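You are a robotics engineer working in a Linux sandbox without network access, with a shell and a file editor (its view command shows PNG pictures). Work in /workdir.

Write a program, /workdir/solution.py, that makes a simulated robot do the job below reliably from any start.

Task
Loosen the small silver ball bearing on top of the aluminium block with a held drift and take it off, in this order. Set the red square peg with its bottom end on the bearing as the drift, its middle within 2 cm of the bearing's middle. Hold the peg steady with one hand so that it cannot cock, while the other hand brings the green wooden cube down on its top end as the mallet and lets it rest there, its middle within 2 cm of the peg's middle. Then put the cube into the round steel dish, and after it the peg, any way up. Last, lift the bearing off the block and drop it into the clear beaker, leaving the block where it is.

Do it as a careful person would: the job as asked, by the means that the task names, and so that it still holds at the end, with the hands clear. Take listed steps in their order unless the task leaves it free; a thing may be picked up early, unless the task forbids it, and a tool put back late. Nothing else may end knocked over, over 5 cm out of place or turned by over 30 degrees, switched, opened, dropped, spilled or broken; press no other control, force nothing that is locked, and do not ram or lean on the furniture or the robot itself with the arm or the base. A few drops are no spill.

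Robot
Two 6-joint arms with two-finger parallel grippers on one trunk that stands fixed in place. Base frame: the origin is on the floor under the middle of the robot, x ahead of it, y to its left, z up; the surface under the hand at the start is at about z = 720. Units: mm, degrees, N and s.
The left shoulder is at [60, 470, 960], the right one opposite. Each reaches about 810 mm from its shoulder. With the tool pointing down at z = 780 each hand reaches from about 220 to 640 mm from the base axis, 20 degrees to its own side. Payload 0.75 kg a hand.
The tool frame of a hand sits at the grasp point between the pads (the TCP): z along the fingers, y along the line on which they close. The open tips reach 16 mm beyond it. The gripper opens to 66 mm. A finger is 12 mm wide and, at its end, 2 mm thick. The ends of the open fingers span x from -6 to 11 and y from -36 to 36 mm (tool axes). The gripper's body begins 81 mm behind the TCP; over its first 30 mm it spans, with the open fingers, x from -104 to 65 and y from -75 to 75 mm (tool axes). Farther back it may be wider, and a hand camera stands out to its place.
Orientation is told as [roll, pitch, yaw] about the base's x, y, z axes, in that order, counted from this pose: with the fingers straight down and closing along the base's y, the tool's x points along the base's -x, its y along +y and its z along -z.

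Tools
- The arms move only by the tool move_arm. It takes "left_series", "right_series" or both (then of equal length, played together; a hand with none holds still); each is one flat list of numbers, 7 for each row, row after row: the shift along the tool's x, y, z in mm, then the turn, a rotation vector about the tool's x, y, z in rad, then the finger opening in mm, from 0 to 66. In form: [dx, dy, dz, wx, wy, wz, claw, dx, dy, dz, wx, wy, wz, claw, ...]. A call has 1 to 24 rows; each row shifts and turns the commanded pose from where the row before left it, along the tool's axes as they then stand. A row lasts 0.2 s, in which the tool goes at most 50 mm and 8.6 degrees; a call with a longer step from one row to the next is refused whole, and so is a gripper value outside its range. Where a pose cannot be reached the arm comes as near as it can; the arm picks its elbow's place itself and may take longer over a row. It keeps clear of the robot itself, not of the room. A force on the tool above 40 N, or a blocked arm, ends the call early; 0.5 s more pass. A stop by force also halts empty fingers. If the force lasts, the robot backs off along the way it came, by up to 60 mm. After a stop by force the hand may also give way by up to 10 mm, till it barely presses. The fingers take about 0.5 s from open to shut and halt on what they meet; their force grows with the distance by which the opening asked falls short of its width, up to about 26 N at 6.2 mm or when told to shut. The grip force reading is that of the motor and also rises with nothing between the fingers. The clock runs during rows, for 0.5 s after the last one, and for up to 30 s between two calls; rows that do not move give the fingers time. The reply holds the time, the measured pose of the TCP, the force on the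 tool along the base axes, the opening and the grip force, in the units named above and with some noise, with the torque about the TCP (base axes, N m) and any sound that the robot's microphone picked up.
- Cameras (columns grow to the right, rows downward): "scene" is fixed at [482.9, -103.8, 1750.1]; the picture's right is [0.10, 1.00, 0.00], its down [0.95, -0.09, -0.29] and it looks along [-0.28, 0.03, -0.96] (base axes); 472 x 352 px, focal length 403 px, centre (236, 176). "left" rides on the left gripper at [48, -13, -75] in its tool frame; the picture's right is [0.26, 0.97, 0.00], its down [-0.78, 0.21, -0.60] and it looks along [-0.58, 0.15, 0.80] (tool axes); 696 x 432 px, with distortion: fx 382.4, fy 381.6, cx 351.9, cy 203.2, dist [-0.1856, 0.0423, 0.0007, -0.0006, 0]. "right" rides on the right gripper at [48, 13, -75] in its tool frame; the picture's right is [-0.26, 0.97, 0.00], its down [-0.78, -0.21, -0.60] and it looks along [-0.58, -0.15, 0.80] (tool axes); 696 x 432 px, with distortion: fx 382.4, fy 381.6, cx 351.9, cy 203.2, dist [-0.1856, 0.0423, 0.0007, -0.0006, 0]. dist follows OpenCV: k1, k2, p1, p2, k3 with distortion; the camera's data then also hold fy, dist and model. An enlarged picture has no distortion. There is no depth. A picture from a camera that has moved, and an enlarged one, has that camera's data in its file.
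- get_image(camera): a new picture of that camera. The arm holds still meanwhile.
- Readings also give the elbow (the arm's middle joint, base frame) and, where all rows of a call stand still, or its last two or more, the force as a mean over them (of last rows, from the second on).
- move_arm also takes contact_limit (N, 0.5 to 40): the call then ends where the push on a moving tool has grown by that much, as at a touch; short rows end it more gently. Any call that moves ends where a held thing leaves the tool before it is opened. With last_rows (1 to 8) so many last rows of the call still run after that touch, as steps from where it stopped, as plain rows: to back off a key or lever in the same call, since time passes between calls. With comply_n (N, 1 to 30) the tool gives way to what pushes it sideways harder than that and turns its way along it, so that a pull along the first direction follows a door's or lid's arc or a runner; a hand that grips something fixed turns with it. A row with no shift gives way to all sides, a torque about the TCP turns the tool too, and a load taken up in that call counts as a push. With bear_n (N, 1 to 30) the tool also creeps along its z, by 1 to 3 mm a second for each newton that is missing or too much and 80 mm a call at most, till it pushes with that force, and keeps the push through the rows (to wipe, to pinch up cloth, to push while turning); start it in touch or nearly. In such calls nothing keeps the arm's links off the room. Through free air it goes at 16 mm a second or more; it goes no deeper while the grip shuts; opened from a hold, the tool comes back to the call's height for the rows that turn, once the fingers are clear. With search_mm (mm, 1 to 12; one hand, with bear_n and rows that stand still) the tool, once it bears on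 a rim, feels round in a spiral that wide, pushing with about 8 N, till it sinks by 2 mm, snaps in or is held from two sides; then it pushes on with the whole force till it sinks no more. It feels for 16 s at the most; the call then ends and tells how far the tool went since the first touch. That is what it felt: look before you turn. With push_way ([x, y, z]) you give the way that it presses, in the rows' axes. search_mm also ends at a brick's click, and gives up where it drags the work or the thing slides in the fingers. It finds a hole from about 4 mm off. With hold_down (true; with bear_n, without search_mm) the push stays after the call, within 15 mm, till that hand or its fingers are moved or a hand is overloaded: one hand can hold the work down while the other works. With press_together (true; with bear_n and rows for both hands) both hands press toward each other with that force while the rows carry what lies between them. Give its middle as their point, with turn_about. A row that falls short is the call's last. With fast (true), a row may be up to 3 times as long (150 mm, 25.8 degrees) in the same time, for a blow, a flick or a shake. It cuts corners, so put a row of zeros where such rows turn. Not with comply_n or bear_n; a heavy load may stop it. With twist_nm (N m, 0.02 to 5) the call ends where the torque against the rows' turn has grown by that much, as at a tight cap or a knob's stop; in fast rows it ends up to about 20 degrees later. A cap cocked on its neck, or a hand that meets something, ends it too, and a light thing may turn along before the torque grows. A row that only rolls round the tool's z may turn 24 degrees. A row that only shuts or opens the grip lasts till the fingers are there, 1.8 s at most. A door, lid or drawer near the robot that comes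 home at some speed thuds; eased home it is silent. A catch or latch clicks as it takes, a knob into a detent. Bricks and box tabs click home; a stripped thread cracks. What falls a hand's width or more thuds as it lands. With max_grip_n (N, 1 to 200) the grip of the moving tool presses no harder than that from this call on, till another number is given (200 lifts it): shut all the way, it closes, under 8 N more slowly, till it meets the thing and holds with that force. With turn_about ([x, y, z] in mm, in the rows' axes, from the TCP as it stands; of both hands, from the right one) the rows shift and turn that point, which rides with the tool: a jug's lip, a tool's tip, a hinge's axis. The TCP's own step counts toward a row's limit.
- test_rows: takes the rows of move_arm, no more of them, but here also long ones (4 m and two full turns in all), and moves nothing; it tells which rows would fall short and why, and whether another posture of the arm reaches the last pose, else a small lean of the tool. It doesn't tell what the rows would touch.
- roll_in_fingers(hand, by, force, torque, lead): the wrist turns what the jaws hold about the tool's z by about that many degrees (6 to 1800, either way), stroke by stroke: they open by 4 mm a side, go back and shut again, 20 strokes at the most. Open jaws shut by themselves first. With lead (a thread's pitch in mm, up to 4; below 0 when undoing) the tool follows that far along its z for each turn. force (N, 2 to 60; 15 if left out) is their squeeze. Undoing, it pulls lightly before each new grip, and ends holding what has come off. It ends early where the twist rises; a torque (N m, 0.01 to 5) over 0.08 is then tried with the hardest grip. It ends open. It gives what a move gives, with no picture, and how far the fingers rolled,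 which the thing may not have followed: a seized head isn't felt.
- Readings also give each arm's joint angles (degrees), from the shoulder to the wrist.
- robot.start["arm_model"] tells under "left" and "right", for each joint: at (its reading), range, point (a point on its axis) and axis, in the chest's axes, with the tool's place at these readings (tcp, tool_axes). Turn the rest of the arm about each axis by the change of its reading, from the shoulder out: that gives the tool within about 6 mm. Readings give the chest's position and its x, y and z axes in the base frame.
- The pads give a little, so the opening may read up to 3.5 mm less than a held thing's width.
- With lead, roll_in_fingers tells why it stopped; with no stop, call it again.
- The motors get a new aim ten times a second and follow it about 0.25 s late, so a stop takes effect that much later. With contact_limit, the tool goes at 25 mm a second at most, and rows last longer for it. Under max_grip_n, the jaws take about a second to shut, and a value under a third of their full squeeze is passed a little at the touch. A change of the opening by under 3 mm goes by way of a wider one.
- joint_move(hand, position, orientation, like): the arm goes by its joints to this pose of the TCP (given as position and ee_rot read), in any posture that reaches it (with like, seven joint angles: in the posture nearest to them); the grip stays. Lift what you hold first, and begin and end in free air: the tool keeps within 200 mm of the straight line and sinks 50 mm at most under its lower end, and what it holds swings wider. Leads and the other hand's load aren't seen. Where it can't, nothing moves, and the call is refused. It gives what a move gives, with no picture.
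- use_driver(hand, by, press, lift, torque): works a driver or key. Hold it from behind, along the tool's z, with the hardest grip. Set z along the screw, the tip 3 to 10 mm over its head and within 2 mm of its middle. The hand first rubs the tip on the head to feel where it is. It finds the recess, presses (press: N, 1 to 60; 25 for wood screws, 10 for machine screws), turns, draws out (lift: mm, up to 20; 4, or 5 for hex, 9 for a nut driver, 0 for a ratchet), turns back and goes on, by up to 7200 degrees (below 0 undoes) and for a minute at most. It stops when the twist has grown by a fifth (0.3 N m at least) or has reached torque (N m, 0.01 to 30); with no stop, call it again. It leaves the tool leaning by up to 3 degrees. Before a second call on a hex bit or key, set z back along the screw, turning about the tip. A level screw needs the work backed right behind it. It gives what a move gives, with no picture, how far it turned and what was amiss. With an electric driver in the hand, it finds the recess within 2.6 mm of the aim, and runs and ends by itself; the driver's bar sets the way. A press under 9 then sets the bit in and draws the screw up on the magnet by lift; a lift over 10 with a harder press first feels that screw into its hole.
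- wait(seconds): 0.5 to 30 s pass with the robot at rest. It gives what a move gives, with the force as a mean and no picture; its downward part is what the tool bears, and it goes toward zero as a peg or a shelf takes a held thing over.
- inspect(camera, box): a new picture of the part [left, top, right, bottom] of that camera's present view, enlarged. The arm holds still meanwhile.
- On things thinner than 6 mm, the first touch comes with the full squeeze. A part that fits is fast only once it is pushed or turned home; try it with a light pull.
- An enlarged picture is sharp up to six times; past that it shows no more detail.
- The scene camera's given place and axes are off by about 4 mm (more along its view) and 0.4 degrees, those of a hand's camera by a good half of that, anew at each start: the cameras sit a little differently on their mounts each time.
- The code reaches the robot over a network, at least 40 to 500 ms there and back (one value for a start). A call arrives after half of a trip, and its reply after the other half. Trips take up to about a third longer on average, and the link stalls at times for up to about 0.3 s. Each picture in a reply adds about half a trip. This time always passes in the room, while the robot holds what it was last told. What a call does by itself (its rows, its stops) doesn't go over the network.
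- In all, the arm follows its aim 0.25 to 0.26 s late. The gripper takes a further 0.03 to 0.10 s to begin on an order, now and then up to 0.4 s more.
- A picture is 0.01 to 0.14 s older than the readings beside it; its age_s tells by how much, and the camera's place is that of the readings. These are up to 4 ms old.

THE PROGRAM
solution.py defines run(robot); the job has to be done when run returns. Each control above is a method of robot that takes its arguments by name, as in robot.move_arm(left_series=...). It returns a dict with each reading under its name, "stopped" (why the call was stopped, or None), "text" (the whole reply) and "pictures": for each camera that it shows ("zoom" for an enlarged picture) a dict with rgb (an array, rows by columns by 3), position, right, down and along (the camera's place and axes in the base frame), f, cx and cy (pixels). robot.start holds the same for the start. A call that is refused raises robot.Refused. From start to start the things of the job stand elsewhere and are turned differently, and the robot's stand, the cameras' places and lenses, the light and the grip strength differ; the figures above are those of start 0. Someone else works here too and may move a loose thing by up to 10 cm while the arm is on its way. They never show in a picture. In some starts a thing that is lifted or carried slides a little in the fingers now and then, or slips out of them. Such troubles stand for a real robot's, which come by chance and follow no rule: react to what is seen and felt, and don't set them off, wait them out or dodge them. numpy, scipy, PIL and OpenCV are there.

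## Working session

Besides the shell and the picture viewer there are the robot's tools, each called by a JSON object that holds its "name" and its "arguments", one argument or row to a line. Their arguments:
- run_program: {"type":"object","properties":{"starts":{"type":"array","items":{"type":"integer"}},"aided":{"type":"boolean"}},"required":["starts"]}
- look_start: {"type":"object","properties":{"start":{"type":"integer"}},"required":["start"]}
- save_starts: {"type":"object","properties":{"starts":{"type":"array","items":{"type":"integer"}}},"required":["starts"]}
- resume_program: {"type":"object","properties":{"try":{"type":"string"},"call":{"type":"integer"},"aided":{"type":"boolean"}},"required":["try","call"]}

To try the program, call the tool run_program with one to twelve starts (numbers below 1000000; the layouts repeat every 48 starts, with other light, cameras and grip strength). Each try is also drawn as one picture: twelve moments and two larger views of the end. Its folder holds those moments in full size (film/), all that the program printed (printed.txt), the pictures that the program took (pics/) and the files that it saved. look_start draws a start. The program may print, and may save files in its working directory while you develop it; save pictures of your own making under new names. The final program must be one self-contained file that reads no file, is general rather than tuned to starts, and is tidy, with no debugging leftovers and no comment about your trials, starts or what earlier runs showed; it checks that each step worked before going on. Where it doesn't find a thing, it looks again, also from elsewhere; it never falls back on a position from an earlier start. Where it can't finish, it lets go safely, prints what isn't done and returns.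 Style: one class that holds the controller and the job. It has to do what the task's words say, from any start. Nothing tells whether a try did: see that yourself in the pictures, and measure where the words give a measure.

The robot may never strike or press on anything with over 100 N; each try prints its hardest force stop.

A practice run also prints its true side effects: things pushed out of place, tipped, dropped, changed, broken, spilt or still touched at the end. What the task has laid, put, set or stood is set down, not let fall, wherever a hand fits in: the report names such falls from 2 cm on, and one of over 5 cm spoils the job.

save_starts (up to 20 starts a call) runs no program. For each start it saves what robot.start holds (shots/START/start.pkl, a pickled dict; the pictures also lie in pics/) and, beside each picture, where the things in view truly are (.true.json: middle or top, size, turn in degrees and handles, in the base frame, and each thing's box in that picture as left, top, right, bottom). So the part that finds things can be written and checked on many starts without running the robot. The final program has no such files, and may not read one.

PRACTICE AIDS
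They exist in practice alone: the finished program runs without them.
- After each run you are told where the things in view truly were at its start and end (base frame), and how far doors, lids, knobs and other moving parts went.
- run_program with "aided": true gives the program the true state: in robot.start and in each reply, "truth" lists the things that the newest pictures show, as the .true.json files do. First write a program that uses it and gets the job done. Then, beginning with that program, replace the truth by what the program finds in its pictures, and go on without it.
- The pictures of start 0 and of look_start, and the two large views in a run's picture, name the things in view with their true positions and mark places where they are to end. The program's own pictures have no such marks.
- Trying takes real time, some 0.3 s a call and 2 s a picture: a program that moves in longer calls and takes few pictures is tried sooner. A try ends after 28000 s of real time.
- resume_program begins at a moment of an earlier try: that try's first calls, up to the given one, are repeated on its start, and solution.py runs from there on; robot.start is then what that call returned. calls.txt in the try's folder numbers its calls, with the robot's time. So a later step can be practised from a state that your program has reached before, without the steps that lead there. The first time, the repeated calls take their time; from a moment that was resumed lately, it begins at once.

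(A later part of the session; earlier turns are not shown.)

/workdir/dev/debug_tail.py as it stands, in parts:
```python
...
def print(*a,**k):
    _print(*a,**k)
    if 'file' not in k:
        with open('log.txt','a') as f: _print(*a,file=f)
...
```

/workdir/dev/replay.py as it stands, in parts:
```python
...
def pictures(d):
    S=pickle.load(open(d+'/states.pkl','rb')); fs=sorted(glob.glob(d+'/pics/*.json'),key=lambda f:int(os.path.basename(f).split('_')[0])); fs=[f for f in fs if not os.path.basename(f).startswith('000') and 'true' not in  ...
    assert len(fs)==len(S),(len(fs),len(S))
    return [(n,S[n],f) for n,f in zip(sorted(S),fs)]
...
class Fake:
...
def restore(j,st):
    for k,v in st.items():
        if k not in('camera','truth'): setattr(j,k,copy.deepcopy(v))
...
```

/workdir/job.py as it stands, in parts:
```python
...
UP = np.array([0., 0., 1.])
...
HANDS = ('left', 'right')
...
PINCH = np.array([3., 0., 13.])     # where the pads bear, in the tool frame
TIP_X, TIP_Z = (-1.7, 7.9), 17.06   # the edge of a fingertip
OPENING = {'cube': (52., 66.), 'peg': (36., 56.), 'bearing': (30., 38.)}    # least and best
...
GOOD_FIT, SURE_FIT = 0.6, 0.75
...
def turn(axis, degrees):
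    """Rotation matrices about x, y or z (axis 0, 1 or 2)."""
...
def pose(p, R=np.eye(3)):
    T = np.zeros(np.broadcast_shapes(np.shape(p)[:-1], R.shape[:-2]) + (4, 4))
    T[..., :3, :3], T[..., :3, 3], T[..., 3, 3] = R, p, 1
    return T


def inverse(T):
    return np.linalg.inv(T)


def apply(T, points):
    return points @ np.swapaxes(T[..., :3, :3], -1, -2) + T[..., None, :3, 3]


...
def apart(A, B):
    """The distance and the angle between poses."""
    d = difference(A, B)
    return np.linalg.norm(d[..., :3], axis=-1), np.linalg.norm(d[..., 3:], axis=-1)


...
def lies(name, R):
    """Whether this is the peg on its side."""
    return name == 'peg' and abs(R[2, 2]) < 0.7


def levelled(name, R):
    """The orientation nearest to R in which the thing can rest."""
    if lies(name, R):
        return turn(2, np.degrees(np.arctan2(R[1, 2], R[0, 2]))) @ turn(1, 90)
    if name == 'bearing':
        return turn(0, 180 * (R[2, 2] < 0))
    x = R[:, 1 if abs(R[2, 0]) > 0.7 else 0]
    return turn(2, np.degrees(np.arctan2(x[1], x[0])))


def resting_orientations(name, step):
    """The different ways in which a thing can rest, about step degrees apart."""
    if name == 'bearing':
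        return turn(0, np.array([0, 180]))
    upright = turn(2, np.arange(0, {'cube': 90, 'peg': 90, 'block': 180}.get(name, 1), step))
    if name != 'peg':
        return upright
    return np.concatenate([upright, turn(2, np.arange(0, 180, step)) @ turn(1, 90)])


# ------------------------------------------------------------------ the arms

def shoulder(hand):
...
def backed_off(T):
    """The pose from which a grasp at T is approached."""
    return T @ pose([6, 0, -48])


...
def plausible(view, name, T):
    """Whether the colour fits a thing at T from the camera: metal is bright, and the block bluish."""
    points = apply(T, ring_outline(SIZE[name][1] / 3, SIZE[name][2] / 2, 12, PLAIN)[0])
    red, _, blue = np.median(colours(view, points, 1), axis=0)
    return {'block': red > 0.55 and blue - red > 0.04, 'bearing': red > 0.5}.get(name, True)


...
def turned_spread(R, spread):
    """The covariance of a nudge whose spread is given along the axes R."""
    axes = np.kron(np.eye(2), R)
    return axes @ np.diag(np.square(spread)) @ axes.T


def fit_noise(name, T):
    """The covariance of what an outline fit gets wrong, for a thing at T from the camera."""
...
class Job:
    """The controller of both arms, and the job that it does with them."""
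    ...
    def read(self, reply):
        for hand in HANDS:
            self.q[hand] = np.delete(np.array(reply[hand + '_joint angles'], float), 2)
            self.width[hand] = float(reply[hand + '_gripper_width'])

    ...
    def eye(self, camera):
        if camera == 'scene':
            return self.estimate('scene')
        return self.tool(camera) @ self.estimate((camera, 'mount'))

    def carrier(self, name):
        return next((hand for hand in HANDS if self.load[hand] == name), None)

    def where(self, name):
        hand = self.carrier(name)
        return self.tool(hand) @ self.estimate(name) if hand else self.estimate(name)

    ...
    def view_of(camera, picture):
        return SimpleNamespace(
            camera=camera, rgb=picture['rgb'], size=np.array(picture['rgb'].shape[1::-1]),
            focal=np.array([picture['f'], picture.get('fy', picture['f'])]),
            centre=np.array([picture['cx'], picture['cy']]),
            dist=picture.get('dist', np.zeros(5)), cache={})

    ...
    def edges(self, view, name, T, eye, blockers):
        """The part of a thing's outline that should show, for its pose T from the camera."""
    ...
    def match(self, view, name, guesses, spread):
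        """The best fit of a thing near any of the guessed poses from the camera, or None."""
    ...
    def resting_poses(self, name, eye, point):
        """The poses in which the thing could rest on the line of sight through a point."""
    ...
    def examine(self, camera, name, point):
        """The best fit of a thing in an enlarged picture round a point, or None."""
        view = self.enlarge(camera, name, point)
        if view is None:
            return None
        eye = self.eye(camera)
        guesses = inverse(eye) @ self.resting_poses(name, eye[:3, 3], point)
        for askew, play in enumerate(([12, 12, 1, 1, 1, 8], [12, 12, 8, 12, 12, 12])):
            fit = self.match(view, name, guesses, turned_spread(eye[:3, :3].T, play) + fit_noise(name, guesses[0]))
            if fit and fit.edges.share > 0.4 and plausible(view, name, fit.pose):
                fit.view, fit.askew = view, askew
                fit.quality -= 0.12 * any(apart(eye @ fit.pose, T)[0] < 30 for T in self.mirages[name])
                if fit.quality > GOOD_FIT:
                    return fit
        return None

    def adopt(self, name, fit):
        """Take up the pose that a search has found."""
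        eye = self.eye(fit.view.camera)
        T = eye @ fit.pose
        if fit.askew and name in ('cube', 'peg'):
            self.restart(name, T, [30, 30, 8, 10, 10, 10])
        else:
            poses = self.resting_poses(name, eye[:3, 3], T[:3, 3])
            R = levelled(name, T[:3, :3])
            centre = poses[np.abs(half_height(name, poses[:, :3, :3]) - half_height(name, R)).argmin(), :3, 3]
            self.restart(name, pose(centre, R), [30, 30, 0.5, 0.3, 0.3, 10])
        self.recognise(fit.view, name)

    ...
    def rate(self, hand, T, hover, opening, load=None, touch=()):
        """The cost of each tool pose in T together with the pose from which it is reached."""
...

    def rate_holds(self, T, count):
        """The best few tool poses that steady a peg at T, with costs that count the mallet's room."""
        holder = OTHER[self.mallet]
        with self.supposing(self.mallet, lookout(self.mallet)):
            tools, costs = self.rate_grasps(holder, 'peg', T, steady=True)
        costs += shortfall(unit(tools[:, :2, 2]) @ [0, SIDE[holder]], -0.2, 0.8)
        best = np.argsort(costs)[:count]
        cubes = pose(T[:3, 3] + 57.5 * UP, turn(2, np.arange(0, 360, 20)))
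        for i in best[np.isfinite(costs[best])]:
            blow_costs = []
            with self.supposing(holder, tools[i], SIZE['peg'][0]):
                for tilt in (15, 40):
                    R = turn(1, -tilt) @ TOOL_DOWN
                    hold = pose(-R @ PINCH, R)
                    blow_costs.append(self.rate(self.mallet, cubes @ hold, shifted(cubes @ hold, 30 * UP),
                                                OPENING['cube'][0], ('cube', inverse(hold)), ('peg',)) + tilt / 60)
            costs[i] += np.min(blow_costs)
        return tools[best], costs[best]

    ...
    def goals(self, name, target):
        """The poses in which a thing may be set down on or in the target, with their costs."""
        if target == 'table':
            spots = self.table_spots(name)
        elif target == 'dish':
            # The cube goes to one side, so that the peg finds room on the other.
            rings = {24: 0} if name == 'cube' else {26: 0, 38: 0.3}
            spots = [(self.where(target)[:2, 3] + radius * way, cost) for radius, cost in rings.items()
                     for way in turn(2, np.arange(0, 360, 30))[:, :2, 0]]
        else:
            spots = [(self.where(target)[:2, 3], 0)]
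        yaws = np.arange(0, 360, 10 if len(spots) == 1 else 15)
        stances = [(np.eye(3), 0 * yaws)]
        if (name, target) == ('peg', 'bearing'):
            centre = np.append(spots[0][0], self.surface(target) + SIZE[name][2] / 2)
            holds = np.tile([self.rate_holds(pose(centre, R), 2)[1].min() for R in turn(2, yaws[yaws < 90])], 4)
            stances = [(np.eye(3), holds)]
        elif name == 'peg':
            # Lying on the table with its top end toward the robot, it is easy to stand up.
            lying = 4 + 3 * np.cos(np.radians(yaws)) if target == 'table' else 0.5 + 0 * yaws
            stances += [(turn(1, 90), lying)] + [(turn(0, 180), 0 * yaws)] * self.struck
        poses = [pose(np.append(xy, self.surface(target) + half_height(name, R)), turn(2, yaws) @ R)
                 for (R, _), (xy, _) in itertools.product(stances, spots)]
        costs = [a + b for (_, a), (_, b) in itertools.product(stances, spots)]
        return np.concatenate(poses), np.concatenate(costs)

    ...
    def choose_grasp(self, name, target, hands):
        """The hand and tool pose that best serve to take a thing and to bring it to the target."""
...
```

View /workdir/dev/m.png

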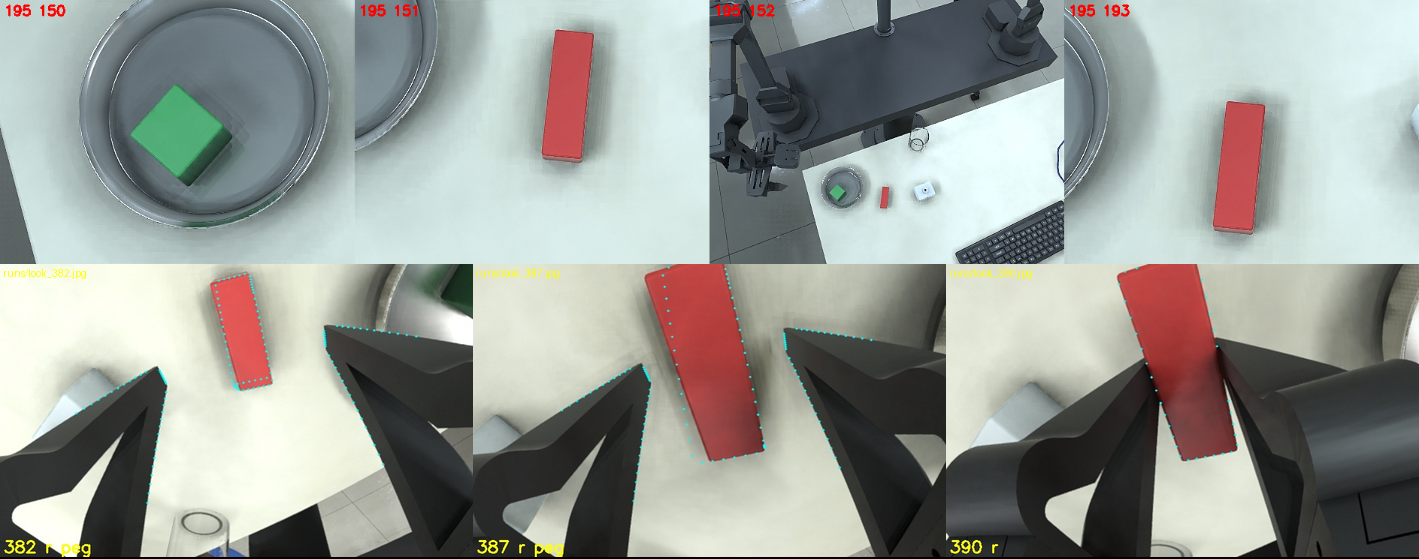

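```bash
cd /workdir; export OMP_NUM_THREADS=1 OPENBLAS_NUM_THREADS=1; python3 - <<'E'
s=open('job.py').read()
def rep(a,b):
    global s
    assert s.count(a)==1,(a,s.count(a))
    s=s.replace(a,b)
a=s.index("        guesses = inverse(eye) @ self.resting_poses(name, eye[:3, 3], point)\n        for askew")
b=s.index("    def adopt(")
s=s[:a]+'''        poses = self.resting_poses(name, eye[:3, 3], point)
        lying, fits = np.array([lies(name, T) for T in poses]), []
        for askew, stance in itertools.product((False, True), np.unique(lying)):
            if askew and any(fit.quality > SURE_FIT for fit in fits):
                break
            guesses = inverse(eye) @ poses[lying == stance]
            play = [12, 12, 8, 12, 12, 12] if askew else [12, 12, 1, 1, 1, 8]
            fit = self.match(view, name, guesses, turned_spread(eye[:3, :3].T, play) + fit_noise(name, guesses[0]))
            if fit and fit.edges.share > 0.4 and plausible(view, name, fit.pose):
                mirage = any(apart(eye @ fit.pose, T)[0] < 30 for T in self.mirages[name])
                fit.view, fit.askew, fit.quality = view, askew, fit.quality - 0.12 * mirage - 0.06 * askew
                fits.append(fit)
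        return max((fit for fit in fits if fit.quality > GOOD_FIT), key=lambda fit: fit.quality, default=None)

'''+s[b:]
rep('''            stances += [(turn(1, 90), lying)] + [(turn(0, 180), 0 * yaws)] * self.struck
''','''            stances += [(turn(1, 90) @ turn(2, roll), lying) for roll in range(0, 360, 90)]
            stances += [(turn(0, 180), 0 * yaws)] * self.struck
        if target == 'table' and self.carrier(name):
            stances.append((self.where(name)[:3, :3], 15 + 0 * yaws))   # at worst, just as it is held
''')
a=s.index("        if name == 'bearing':\n            # The fingertips go down")
b=s.index("    def rate_holds(")
s=s[:a]+'''        if name == 'bearing':
            # The fingertips go down to what it rests on.
            rise = apply(pose(np.zeros(3), R), PINCH - [[x, 0, TIP_Z] for x in TIP_X])[..., 2].max(1) - 3.5
            offsets, cost = np.outer(rise, UP), ((tilts - 5) / 25) ** 2 + (rise - rise.min()) / 10
        elif steady:
            offsets, cost = -8 * UP, ((np.abs(tilts) - 62) / 15) ** 2
        else:
            # How far from the middle the pads bear; a deep or central grasp is the safer one.
            steps = (-6, 3) if name == 'cube' else (0, -15, 15, -29, 29) if lies(name, T) else (3, 18)
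            step, R = np.repeat(steps, len(R)), np.tile(R, (len(steps), 1, 1))
            offsets = np.outer(step, T[:3, 2] if lies(name, T) else UP)
            cost = np.tile(((tilts - 5) / 45) ** 2, len(steps)) + np.abs(step - steps[0]) / 10
        tools = pose(T[:3, 3] + offsets - R @ PINCH, R)
        touch = (name, 'table', 'block') if name == 'bearing' else (name, 'table')
        load = (name, None) if steady else None
        return tools, cost + self.rate(hand, tools, backed_off(tools), OPENING[name][0], load, touch)

'''+s[b:]
open('job.py','w').write(s)
E
cat > dev/tpeg.py <<'E'
from replay import *
for d,ns in (('runs/019_start195',(151,153,172,173,193,194)),('runs/019_start198',(49,51,52,73,74)),('runs/019_start199',range(170,200))):
    P={n:(st,f) for n,st,f in pictures(d)}; j=Job(Fake(d))
    for n in ns:
        if n not in P or P[n][0]['camera']!='scene' or 'peg' in P[n][0]['base']: continue
        st,f=P[n]; restore(j,st); v=j.view_of('scene',load(f))
        if v.focal[0]<600: continue
        j.enlarge=lambda *a:v; e=j.eye('scene'); r=e[:3,:3]@np.append((v.size/2-v.centre)/v.focal,1); p=e[:3,3]+r*(743-e[2,3])/r[2]
        fit=j.examine('scene','peg',p)
        if fit: j.adopt('peg',fit); print(d,n,round(fit.quality,2),fit.askew,j.where('peg')[:3,3],j.where('peg')[:3,2],st['truth'].get('peg',{}).get('centre'))
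        else: print(d,n,None)
        if fit and d.endswith('199'):
            j.struck=True; j.mallet='right'; c=j.choose_grasp('peg','dish',HANDS); print(c and (c[0],c[1][:3,3]), j.choose_grasp('peg','table',HANDS) is not None); break
E
python3 dev/tpeg.py; grep -A3 DROP runs/019_start199/log.txt | cut -c1-150
```

```text
runs/019_start195 151 0.85 False [ 438.5 -238.2  732. ] [-0.9  0.4  0. ] [438.0, -241.0, 732.0]
runs/019_start195 153 0.9 False [ 438.5 -238.2  732. ] [-0.9  0.4  0. ] [438.0, -241.0, 732.0]
runs/019_start195 172 0.88 False [ 438.1 -237.8  732. ] [-0.9  0.4  0. ] [438.0, -241.0, 732.0]
runs/019_start195 193 0.85 False [ 437.9 -237.6  732. ] [-0.9  0.4  0. ] [438.0, -241.0, 732.0]
runs/019_start198 49 None
runs/019_start198 52 0.83 False [414.2  93.5 732. ] [-1.   0.1  0. ] [410.0, 94.0, 732.0]
runs/019_start198 74 0.8 False [446.8 159.1 732. ] [-1.   0.1  0. ] [442.0, 160.0, 732.0]
runs/019_start199 184 None
runs/019_start199 185 None
runs/019_start199 186 None
runs/019_start199 187 None
runs/019_start199 189 0.81 False [343.6   1.9 732. ] [1.  0.2 0. ] [339.0, 2.0, 732.0]
('right', array([312.3,  -3.3, 745. ])) True
DROP at [370.3 -43.1 844.4]
Setback: injected drop.
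[189 416s] find scene peg [343.6   1.9 732. ] [0, 0.9]
[192 416s] look l  | fing! 0.59/0, cube 0.77/2, peg 0.80/2, bloc 0.69/1 |  pe[ 5 -1  0]t90 be[4 0 1] cu[5 0 0] 
```

```bash
cd /workdir && ls -la && wc -l job.py && cat mk.sh && ls dev runs | head -120
```

```text
total 204
drwxr-xr-x  8 agent agent  4096 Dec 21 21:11 .
drwxr-xr-x 22 root  root   4096 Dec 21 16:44 ..
drwxr-xr-x  2 agent agent  4096 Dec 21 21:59 __pycache__
drwxr-xr-x  3 agent agent  4096 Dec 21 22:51 dev
-rw-r--r--  1 agent agent 80274 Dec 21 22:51 job.py
-rwxr-xr-x  1 agent agent   104 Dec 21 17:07 mk.sh
drwxr-xr-x  2 agent agent  4096 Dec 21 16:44 pics
drwxr-xr-x 85 agent agent  4096 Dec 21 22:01 runs
drwxr-xr-x 62 agent agent  4096 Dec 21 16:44 shots
-rw-r--r--  1 agent agent 86088 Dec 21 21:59 solution.py
drwxr-xr-x  3 agent agent  4096 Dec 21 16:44 start0
1608 job.py
#!/bin/sh
cd /workdir; cat job.py dev/debug_tail.py $1 > solution.py; python3 -m py_compile solution.py
dev:
__pycache__
c0.pkl
c1.pkl
collect1.py
collect2.py
collect3.py
core.py
creep.py
debug_tail.py
digest.py
errm.py
errm2.py
errm3.py
fault_tail.py
fit0.pkl
fit0.py
fit_0.png
fit_1.png
fit_16.png
fit_2.png
fit_33.png
fit_7.png
job_v1.py
job_v2.py
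job_v3.py
job_v4.py
job_v5edge.py
job_v6.py
job_v7.py
lag.py
lag2.py
lag3.py
m.png
m0.png
m1.png
m2.png
mkfault.py
mont.py
p0.txt
p1.txt
plan_all.txt
r0.pkl
r0.pkl_r1.pkl.rows
r1.pkl
rect.py
replay.py
show.py
summ.sh
t164.py
t33.py
t99.py
tab.py
tb2.py
tbeak.py
tblock.py
tchroma.py
tchroma2.py
tcol.py
tdish.py
tex.py
tfind.py
tips.py
tlie.py
tload.py
tpeg.py
tplan.py
tring.py
tsight.py
tstart.py

runs:
004_start0
005_start0
006_start0
006_start1
006_start2
007_start0
008_start1
008_start16
008_start2
008_start33
008_start7
009_start3
009_start4
009_start5
010_start100
010_start101
010_start96
010_start97
010_start98
010_start99
011_start102
011_start104
011_start106
011_start109
011_start112
011_start115
011_start119
011_start123
011_start127
011_start131
011_start136
011_start141
012_start97
013_start100
013_start97
013_start98
013_start99
014_start98
015_start100
015_start105
015_start107
015_start129
015_start97
015_start99
016_start103
016_start107
016_start128
016_start131
```

```bash
cd /workdir && sed -n 1,420p job.py
```

```text
"""Loosen a bearing with a held peg and a cube, then clear all three away.

Lengths are in mm, angles in degrees, and poses are 4 x 4 matrices. The things
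are found by fitting their outlines to the pictures. One Kalman filter takes in
every fit and keeps the poses of the things together with the errors of the
joint readings and of the cameras' mounts. Grasps, goals and routes are chosen
from many candidates, by reach and by clearance.
"""
import itertools
from contextlib import contextmanager
from types import SimpleNamespace

import cv2
import numpy as np
from scipy.spatial.distance import cdist
from scipy.spatial.transform import Rotation

# The things, in the order in which they are best recognised.
SIZE = {
    'cube': np.array([40., 40., 40.]),
    'peg': np.array([24., 24., 75.]),
    'dish': np.array([148., 148., 42.]),
    'block': np.array([62., 50., 46.]),
    'bearing': np.array([22., 22., 7.]),
    'beaker': np.array([71., 71., 95.]),
}
BOXES = ('cube', 'peg', 'block')
APPARENT = {'cube': 0.975, 'peg': 0.987, 'block': 0.992, 'bearing': 0.98}   # size in pictures
WALL = {'dish': (60., 75.), 'beaker': (32., 40.)}   # inner and outer radius
FLOOR = {'dish': 14., 'beaker': 4.}                 # height of the floor inside
TABLE = 720.
UP = np.array([0., 0., 1.])

# Boxes that the arms keep out of, by their low and high corners.
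PLINTH = np.array([[-400., -700., 0.], [180., 700., 830.]])
MONITOR = np.array([[760., -900., 0.], [1200., 900., 1300.]])
TOWER = np.array([[200., 630., 0.], [900., 1000., 1070.]])
DESK_CLUTTER = np.array([[580., -900., 0.], [1200., 900., 760.]])

# The arms and grippers.
HANDS = ('left', 'right')
OTHER = {'left': 'right', 'right': 'left'}
SIDE = {'left': -1, 'right': 1}
UPPER_ARM, UPPER_ARM_BEND, FOREARM, WRIST = 305.94, 11.31, 300., 199.8
JOINT_RANGE = np.array([[-175, -104, 2, -175, -105, -175],
                        [175, 70, 178, 175, 126, 175]])
TOOL_DOWN = np.diag([-1., 1., -1.])
WIDE_OPEN = 66.
PINCH = np.array([3., 0., 13.])     # where the pads bear, in the tool frame
TIP_X, TIP_Z = (-1.7, 7.9), 17.06   # the edge of a fingertip
OPENING = {'cube': (52., 66.), 'peg': (36., 56.), 'bearing': (30., 38.)}    # least and best

# How far the readings of an arm may be off: shifts and turns, or joint by joint.
ARM_ERRORS = {'base': [4, 1.5, 2, 0.1, 0.1, 0.3], 'joints': [0.6, 0.5, 0.5, 1.8, 1.8, 2.8],
              'flex': [1, 1, 1, 0.3, 0.3, 0.3], 'mount': [2, 2, 3.5, 0.35, 0.35, 0.35]}

# Kinds of edge in a picture; a faint one helps a fit, but need not show.
RED, GREEN, DARK, BRIGHT, PLAIN, FAINT, LINE = range(7)
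FAIR_FIT = {'dish': 0.38, 'beaker': 0.42, 'fingers': 0.5, 'bearing': 0.5, **dict.fromkeys(BOXES, 0.5)}
GOOD_FIT, SURE_FIT = 0.6, 0.75
STILL = [0.2, 0.2, 0, 0, 0, 0.2]    # how far a thing at rest may stray between two looks


# ------------------------------------------------------------------ geometry

def unit(v):
    return v / np.maximum(np.linalg.norm(v, axis=-1, keepdims=True), 1e-9)


def turn(axis, degrees):
    """Rotation matrices about x, y or z (axis 0, 1 or 2)."""
    a = np.radians(degrees)
    i, j = (axis + 1) % 3, (axis + 2) % 3
    R = np.zeros(np.shape(a) + (3, 3))
    R[..., axis, axis] = 1
    R[..., i, i] = R[..., j, j] = np.cos(a)
    R[..., j, i], R[..., i, j] = np.sin(a), -np.sin(a)
    return R


def pose(p, R=np.eye(3)):
    T = np.zeros(np.broadcast_shapes(np.shape(p)[:-1], R.shape[:-2]) + (4, 4))
    T[..., :3, :3], T[..., :3, 3], T[..., 3, 3] = R, p, 1
    return T


def inverse(T):
    return np.linalg.inv(T)


def apply(T, points):
    return points @ np.swapaxes(T[..., :3, :3], -1, -2) + T[..., None, :3, 3]


def shifted(T, shift):
    return pose(T[..., :3, 3] + shift, T[..., :3, :3])


def nudge(T, v):
    """T shifted by v[:3] and turned about its own origin by v[3:]."""
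    R = Rotation.from_rotvec(v[3:], degrees=True).as_matrix()
    return pose(T[:3, 3] + v[:3], R @ T[:3, :3])


def difference(A, B):
    """The nudge that takes pose B to pose A."""
    R = Rotation.from_matrix(A[..., :3, :3] @ np.swapaxes(B[..., :3, :3], -1, -2))
    return np.concatenate([A[..., :3, 3] - B[..., :3, 3], R.as_rotvec(degrees=True)], -1)


def apart(A, B):
    """The distance and the angle between poses."""
    d = difference(A, B)
    return np.linalg.norm(d[..., :3], axis=-1), np.linalg.norm(d[..., 3:], axis=-1)


def box_distance(points, low, high):
    d = np.maximum(low - points, points - high)
    return np.linalg.norm(np.maximum(d, 0), axis=-1) + np.minimum(d.max(-1), 0)


def shortfall(value, least, good):
    """A cost: 0 from good upwards, 1 at least, infinite below or for NaN."""
    return np.where(value >= least, np.maximum((good - value) / (good - least), 0) ** 2, np.inf)


def half_height(name, R):
    return np.abs(R[..., 2, :]) @ SIZE[name] / 2


def lies(name, R):
    """Whether this is the peg on its side."""
    return name == 'peg' and abs(R[2, 2]) < 0.7


def levelled(name, R):
    """The orientation nearest to R in which the thing can rest."""
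    if lies(name, R):
        return turn(2, np.degrees(np.arctan2(R[1, 2], R[0, 2]))) @ turn(1, 90)
    if name == 'bearing':
        return turn(0, 180 * (R[2, 2] < 0))
    x = R[:, 1 if abs(R[2, 0]) > 0.7 else 0]
    return turn(2, np.degrees(np.arctan2(x[1], x[0])))


def resting_orientations(name, step):
    """The different ways in which a thing can rest, about step degrees apart."""
    if name == 'bearing':
        return turn(0, np.array([0, 180]))
    upright = turn(2, np.arange(0, {'cube': 90, 'peg': 90, 'block': 180}.get(name, 1), step))
    if name != 'peg':
        return upright
    return np.concatenate([upright, turn(2, np.arange(0, 180, step)) @ turn(1, 90)])


# ------------------------------------------------------------------ the arms

def shoulder(hand):
    return np.array([60., -470. * SIDE[hand], 960.])


def arm_chain(hand, q):
    """The tool's pose, the elbow and the wrist for joint angles q."""
    s = SIDE[hand]
    waist = turn(2, s * q[..., 0])
    elbow = shoulder(hand) + UPPER_ARM * (waist @ turn(1, q[..., 1] + UPPER_ARM_BEND))[..., 2]
    forearm = waist @ turn(1, q[..., 1] + q[..., 2])
    wrist = elbow + FOREARM * forearm[..., 2]
    R = forearm @ turn(2, s * q[..., 3]) @ turn(1, q[..., 4]) @ turn(2, s * q[..., 5])
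    return pose(wrist + WRIST * R[..., 2], R), elbow, wrist


def arm_joints(hand, T):
    """Joint angles for tool poses, elbow up and wrist bent down; NaN out of reach."""
    s = SIDE[hand]
    x, y, z = np.moveaxis(T[..., :3, 3] - WRIST * T[..., :3, 2] - shoulder(hand), -1, 0)
    cos = (x * x + y * y + z * z - UPPER_ARM ** 2 - FOREARM ** 2) / (2 * UPPER_ARM * FOREARM)
    bend = np.arccos(np.where(np.abs(cos) <= 1, cos, np.nan))
    lean = (np.arctan2(np.hypot(x, y), z)
            - np.arctan2(FOREARM * np.sin(bend), UPPER_ARM + FOREARM * cos))
    waist, lean, bend = np.degrees([np.arctan2(y, x), lean, bend])
    M = np.swapaxes(turn(2, waist) @ turn(1, lean + bend), -1, -2) @ T[..., :3, :3]
    twist, flex, roll = np.degrees([np.arctan2(M[..., 1, 2], M[..., 0, 2]),
                                    np.arccos(np.clip(M[..., 2, 2], -1, 1)),
                                    np.arctan2(M[..., 2, 1], -M[..., 2, 0])])
    return np.stack([s * waist, lean - UPPER_ARM_BEND, bend + UPPER_ARM_BEND,
                     s * twist, flex, s * roll], -1)


def strain(q):
    """The cost of a posture near a joint's end, a stretched elbow or a straight wrist."""
    room = np.minimum(q - JOINT_RANGE[0], JOINT_RANGE[1] - q).min(-1)
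    return (shortfall(room, 6, 22) + 2 * shortfall(q[..., 2], 40, 62)
            + 2 * shortfall(q[..., 4], 16, 36) + shortfall(-np.abs(q[..., 3]), -135, -60))


def joint_lag(hand, q):
    """How far each joint sags under the arm's weight, and its band of friction."""
    tool, elbow, wrist = arm_chain(hand, q)
    outward = turn(2, SIDE[hand] * q[0])[:, 0] / 1000
    upper, fore, tip = np.diff([shoulder(hand), elbow, wrist, tool[:3, 3]], axis=0) @ outward
    sag = np.array([0, 3.85 * upper + 2.6 * fore + 0.4 * tip, 1.15 * fore + 0.4 * tip,
                    0, 0.5 * tip, 0])
    return sag, np.array([0.15, 0.25 + 0.62 * abs(sag[1]), 0.45, 0.2, 0.22, 0.19])


def lookout(hand, y=470):
    """A tool pose high at the hand's own side, its camera facing the middle of the table."""
    return pose([330, -y * SIDE[hand], 1040], turn(2, 70 * SIDE[hand]) @ turn(1, -y / 30) @ TOOL_DOWN)


def backed_off(T):
    """The pose from which a grasp at T is approached."""
    return T @ pose([6, 0, -48])


def finger_spheres(opening):
    """Spheres (x, y, z, radius) that fill the two fingers, in the tool frame."""
    spheres = []
    for back in (2, 6, 11, 17, 24, 33, 43, 55, 68):
        thick = 3 + 0.3 * back
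        y = opening / 2 + 0.095 * back + thick / 2
        low, high = TIP_X[0] - 0.35 * back, TIP_X[1] + 0.21 * back
        for x, s in itertools.product(np.linspace(low + thick / 2, high - thick / 2, 3), (-1, 1)):
            spheres.append([x, s * y, TIP_Z - back, 0.6 * thick])
    return np.array(spheres)


def body_spheres(hand):
    """Spheres that fill the gripper's rail, camera, bracket and wrist."""
    rail = [[x, y, -84, 17] for x in (-8, 15) for y in (-62, -37, -12, 12, 37, 62)]
    camera = [[55, 13 * SIDE[hand], -80, 15], [35, 6 * SIDE[hand], -83, 9]]
    bracket = [[-50, 0, -120, 16], [-75, 0, -117, 28], [-97, 0, -110, 27]]
    wrist = [[-8, 0, -115, 34], [0, 0, -160, 40], [0, 0, -200, 34]]
    return np.array(rail + camera + bracket + wrist, float)


def load_spheres(name, grip):
    """Spheres that line a thing whose pose in the tool frame is grip."""
    spans = [np.linspace(-1, 1, int(size // 16) + 2) * (size / 2 - 3) for size in SIZE[name]]
    centres = apply(grip, np.array(list(itertools.product(*spans))))
    return np.column_stack([centres, np.full(len(centres), 4.)])


# ---------------------------------------------------------- edges in pictures

def ring_outline(radius, z, count, kind):
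    out = turn(2, np.arange(count) * 360 / count)
    return out[..., 0] * radius + z * UP, out[..., 1], out[..., 0], np.full(count, kind)


def straight_outline(start, along, steps, normal, kind):
    n = len(steps)
    return (start + np.outer(steps, along), np.tile(along, (n, 1)),
            np.tile(normal, (n, 1)), np.full(n, kind))


def box_outline(name, eye):
    """The silhouette and the creases of a box with slightly rounded edges."""
    rounding, axes, parts = 1.4, np.eye(3), []
    half = SIZE[name] / 2 - rounding
    for a, s, t in itertools.product(range(3), (-1, 1), (-1, 1)):
        first, second = s * axes[a - 1], t * axes[a - 2]
        middle = half * (first + second)
        sight = unit((eye - middle) * (1 - axes[a]))
        facing = sight @ first, sight @ second
        if min(facing) > 0.2:
            normal, kind = unit(first + second), FAINT
        elif min(facing) <= 0 < max(facing):
            normal = (facing[1] * first - facing[0] * second) * np.sign(facing[1] - facing[0])
            kind = {'peg': RED, 'cube': GREEN, 'block': PLAIN}[name]
        else:
            continue
        if name == 'block' and a != 2:
            kind = PLAIN if middle[2] > 0 else FAINT    # its sides mirror the table
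        steps = np.linspace(-1, 1, max(6, int(half[a] / 2.5))) * (half[a] - 1.5)
        parts.append(straight_outline(middle + rounding * normal, axes[a], steps, normal, kind))
    return parts


def finger_outline(opening):
    """The edges of the fingers that their own hand's camera sees."""
    parts = []
    for s in (-1, 1):
        far = np.array([TIP_X[0], s * opening / 2, TIP_Z])
        near = np.array([TIP_X[1], s * (opening / 2 + 3), TIP_Z])
        parts += [
            straight_outline(far, [-0.352, s * 0.095, -1], np.linspace(3, 45, 15), [-1, -s, 0], DARK),
            straight_outline(far, [1, 0, 0], np.linspace(1.5, 8, 8), UP, DARK),
            straight_outline(near, [0.211, s * 0.399, -1], np.linspace(3, 33, 12), [1, s, 0], DARK)]
    return parts


def outline(name, eye, opening):
    """Points on the edges seen from eye, with their directions, outward normals and kinds."""
    if name in BOXES:
        parts = box_outline(name, eye)
    elif name == 'bearing':
        bore = [ring_outline(3.9, 3.5, 20, DARK)] if eye[2] > 0 else []     # it shows from one side only
        parts = bore + [ring_outline(10.9, 3.3 * np.sign(eye[2]), 24, PLAIN)]
    elif name == 'dish':
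        parts = [ring_outline(74, 20, 48, DARK), ring_outline(63.5, -10, 32, BRIGHT)]
    elif name == 'beaker':
        parts = [ring_outline(34.2, 46.5, 48, LINE), ring_outline(26.6, -46, 16, LINE)]
    else:
        parts = finger_outline(opening)
    points, *rest = [np.concatenate(column) for column in zip(*parts)]
    return [points * APPARENT.get(name, 1), *rest]


def project(view, points):
    """The pixels of points given in the camera's frame."""
    xy = points[..., :2] / np.maximum(points[..., 2:], 1)
    r2 = np.minimum(np.sum(xy ** 2, -1, keepdims=True), 4)
    k1, k2, p1, p2, _ = view.dist
    tangential = np.array([p2, p1])
    xy = xy * (1 + k1 * r2 + k2 * r2 ** 2 + 2 * (xy @ tangential)[..., None]) + r2 * tangential
    return xy * view.focal + view.centre


def in_picture(view, points):
    pixels = project(view, points)
    return (points[..., 2] > 20) & np.all((pixels > 4) & (pixels < view.size - 5), -1)


def balanced(view):
    """The picture's colours relative to those of the white table."""
    if 'balanced' not in view.cache:
        rgb = view.rgb.astype(np.float32)
        grey = rgb.mean(2)
        white = np.median(rgb[grey >= np.percentile(grey, 75)], axis=0)
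        view.cache['balanced'] = rgb / np.maximum(white, 110)
    return view.cache['balanced']


def colours(view, points, blur):
    """The balanced colours at points given in the camera's frame."""
    x, y = np.clip(project(view, points), 0, view.size - 1).astype(int).T
    return cv2.GaussianBlur(balanced(view), (0, 0), blur)[y, x]


def plausible(view, name, T):
    """Whether the colour fits a thing at T from the camera: metal is bright, and the block bluish."""
    points = apply(T, ring_outline(SIZE[name][1] / 3, SIZE[name][2] / 2, 12, PLAIN)[0])
    red, _, blue = np.median(colours(view, points, 1), axis=0)
    return {'block': red > 0.55 and blue - red > 0.04, 'bearing': red > 0.5}.get(name, True)


def slopes(view, blur):
    """Gradients of brightness, blue, red and green, and the curvature of brightness."""
    blur = round(blur * 4) / 4
    if blur not in view.cache:
        r, g, b = cv2.split(balanced(view))
        grey = (r + g + b) / 3
        channels = np.dstack([grey, 2 * (b - r), 1.5 * (r - grey), 1.9 * (g - grey) / (grey + 0.3)])
        gy, gx = np.gradient(2.5 * blur * cv2.GaussianBlur(channels, (0, 0), blur), axis=(0, 1))
        xy, xx = np.gradient(blur * gx[..., 0])
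        view.cache[blur] = gx, gy, np.dstack([xx, xy, np.gradient(blur * gy[..., 0], axis=0)])
    return view.cache[blur]


def edge_strength(gx, gy, curvature, nx, ny, kind):
    """How strongly the picture shows an edge of that kind with the outward normal (nx, ny)."""
    if kind == LINE:
        xx, xy, yy = np.moveaxis(curvature, -1, 0)
        across = nx * nx * xx + 2 * nx * ny * xy + ny * ny * yy
        along = xx + yy - across
    else:
        channels = {RED: [2], GREEN: [3], DARK: [0], BRIGHT: [0]}.get(kind, [0, 1])
        outward = [nx * gx[..., c] + ny * gy[..., c] for c in channels]
        sideways = [ny * gx[..., c] - nx * gy[..., c] for c in channels]
        if kind in (PLAIN, FAINT):
            across, along = np.hypot(*outward), np.hypot(*sideways)
        else:
            across, along = outward[0] * (1 if kind == DARK else -1), sideways[0]
    return np.maximum(across - 0.7 * np.abs(along), 0)


def sweep(view, edges, reach, count):
    """The best scores and shifts, within reach pixels, of an outline laid over the picture."""
    blur = round(float(np.clip(0.8 * edges.scale, 0.75, 3)) * 2) / 2
    total = np.zeros((2 * reach + 1, 2 * reach + 1), np.float32)
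    sectors = np.round(np.arctan2(*edges.normals.T[::-1]) * 8 / np.pi).astype(int) % 16
    counted = edges.kinds != FAINT
    for (x, y), sector, kind in zip(np.round(edges.pixels[counted]).astype(int),
                                    sectors[counted], edges.kinds[counted]):
        key = blur, kind, sector % 8 if kind in (PLAIN, LINE) else sector
        if key not in view.cache:
            nx, ny = turn(2, sector * 22.5)[:2, 0].tolist()
            strength = edge_strength(*slopes(view, blur), nx, ny, kind)
            view.cache[key] = strength / (strength + 0.12)
        top, left = max(y - reach, 0), max(x - reach, 0)
        patch = view.cache[key][top:y + reach + 1, left:x + reach + 1]
        top, left = top - y + reach, left - x + reach
        total[top:top + patch.shape[0], left:left + patch.shape[1]] += patch
    peaks = np.argwhere(total == cv2.dilate(total, np.ones((7, 7), np.uint8)))
    peaks = peaks[np.argsort(-total[tuple(peaks.T)])[:count]]
    return [(total[tuple(p)] / (counted.sum() + 4), p[::-1] - reach) for p in peaks]


def nearest_edges(view, edges, reach):
    """For each outline point, the offset along its normal to an edge, and that edge's clarity."""
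    steps = np.arange(-reach, reach + 0.1, 0.5)
    grid = (edges.pixels[:, None] + steps[:, None] * edges.normals[:, None]).astype(np.float32)
    strength = np.zeros(grid.shape[:2])
    for kind in np.unique(edges.kinds):
        rows = edges.kinds == kind
        blur = np.clip(edges.scale, 0.75, 3) if kind == LINE else 1
        samples = [cv2.remap(image, grid[rows], None, cv2.INTER_LINEAR) for image in slopes(view, blur)]
        strength[rows] = edge_strength(*samples, *edges.normals[rows].T[..., None], kind)
    peak = np.zeros(strength.shape)
    a, b, c = strength[:, :-2], strength[:, 1:-1], strength[:, 2:]
    peak[:, 1:-1] = b * ((b >= a) & (b >= c))
    k = np.clip((peak * np.exp(-0.5 * (steps / reach) ** 2)).argmax(1), 1, len(steps) - 2)
    a, b, c = (strength[np.arange(len(k)), k + i] for i in (-1, 0, 1))
    offsets = steps[k] + np.clip(0.25 * (a - c) / np.minimum(a - 2 * b + c, -1e-6), -0.5, 0.5)
    best = peak[np.arange(len(k)), k]
    return offsets, best ** 2 / (best ** 2 + 0.04 ** 2)
```

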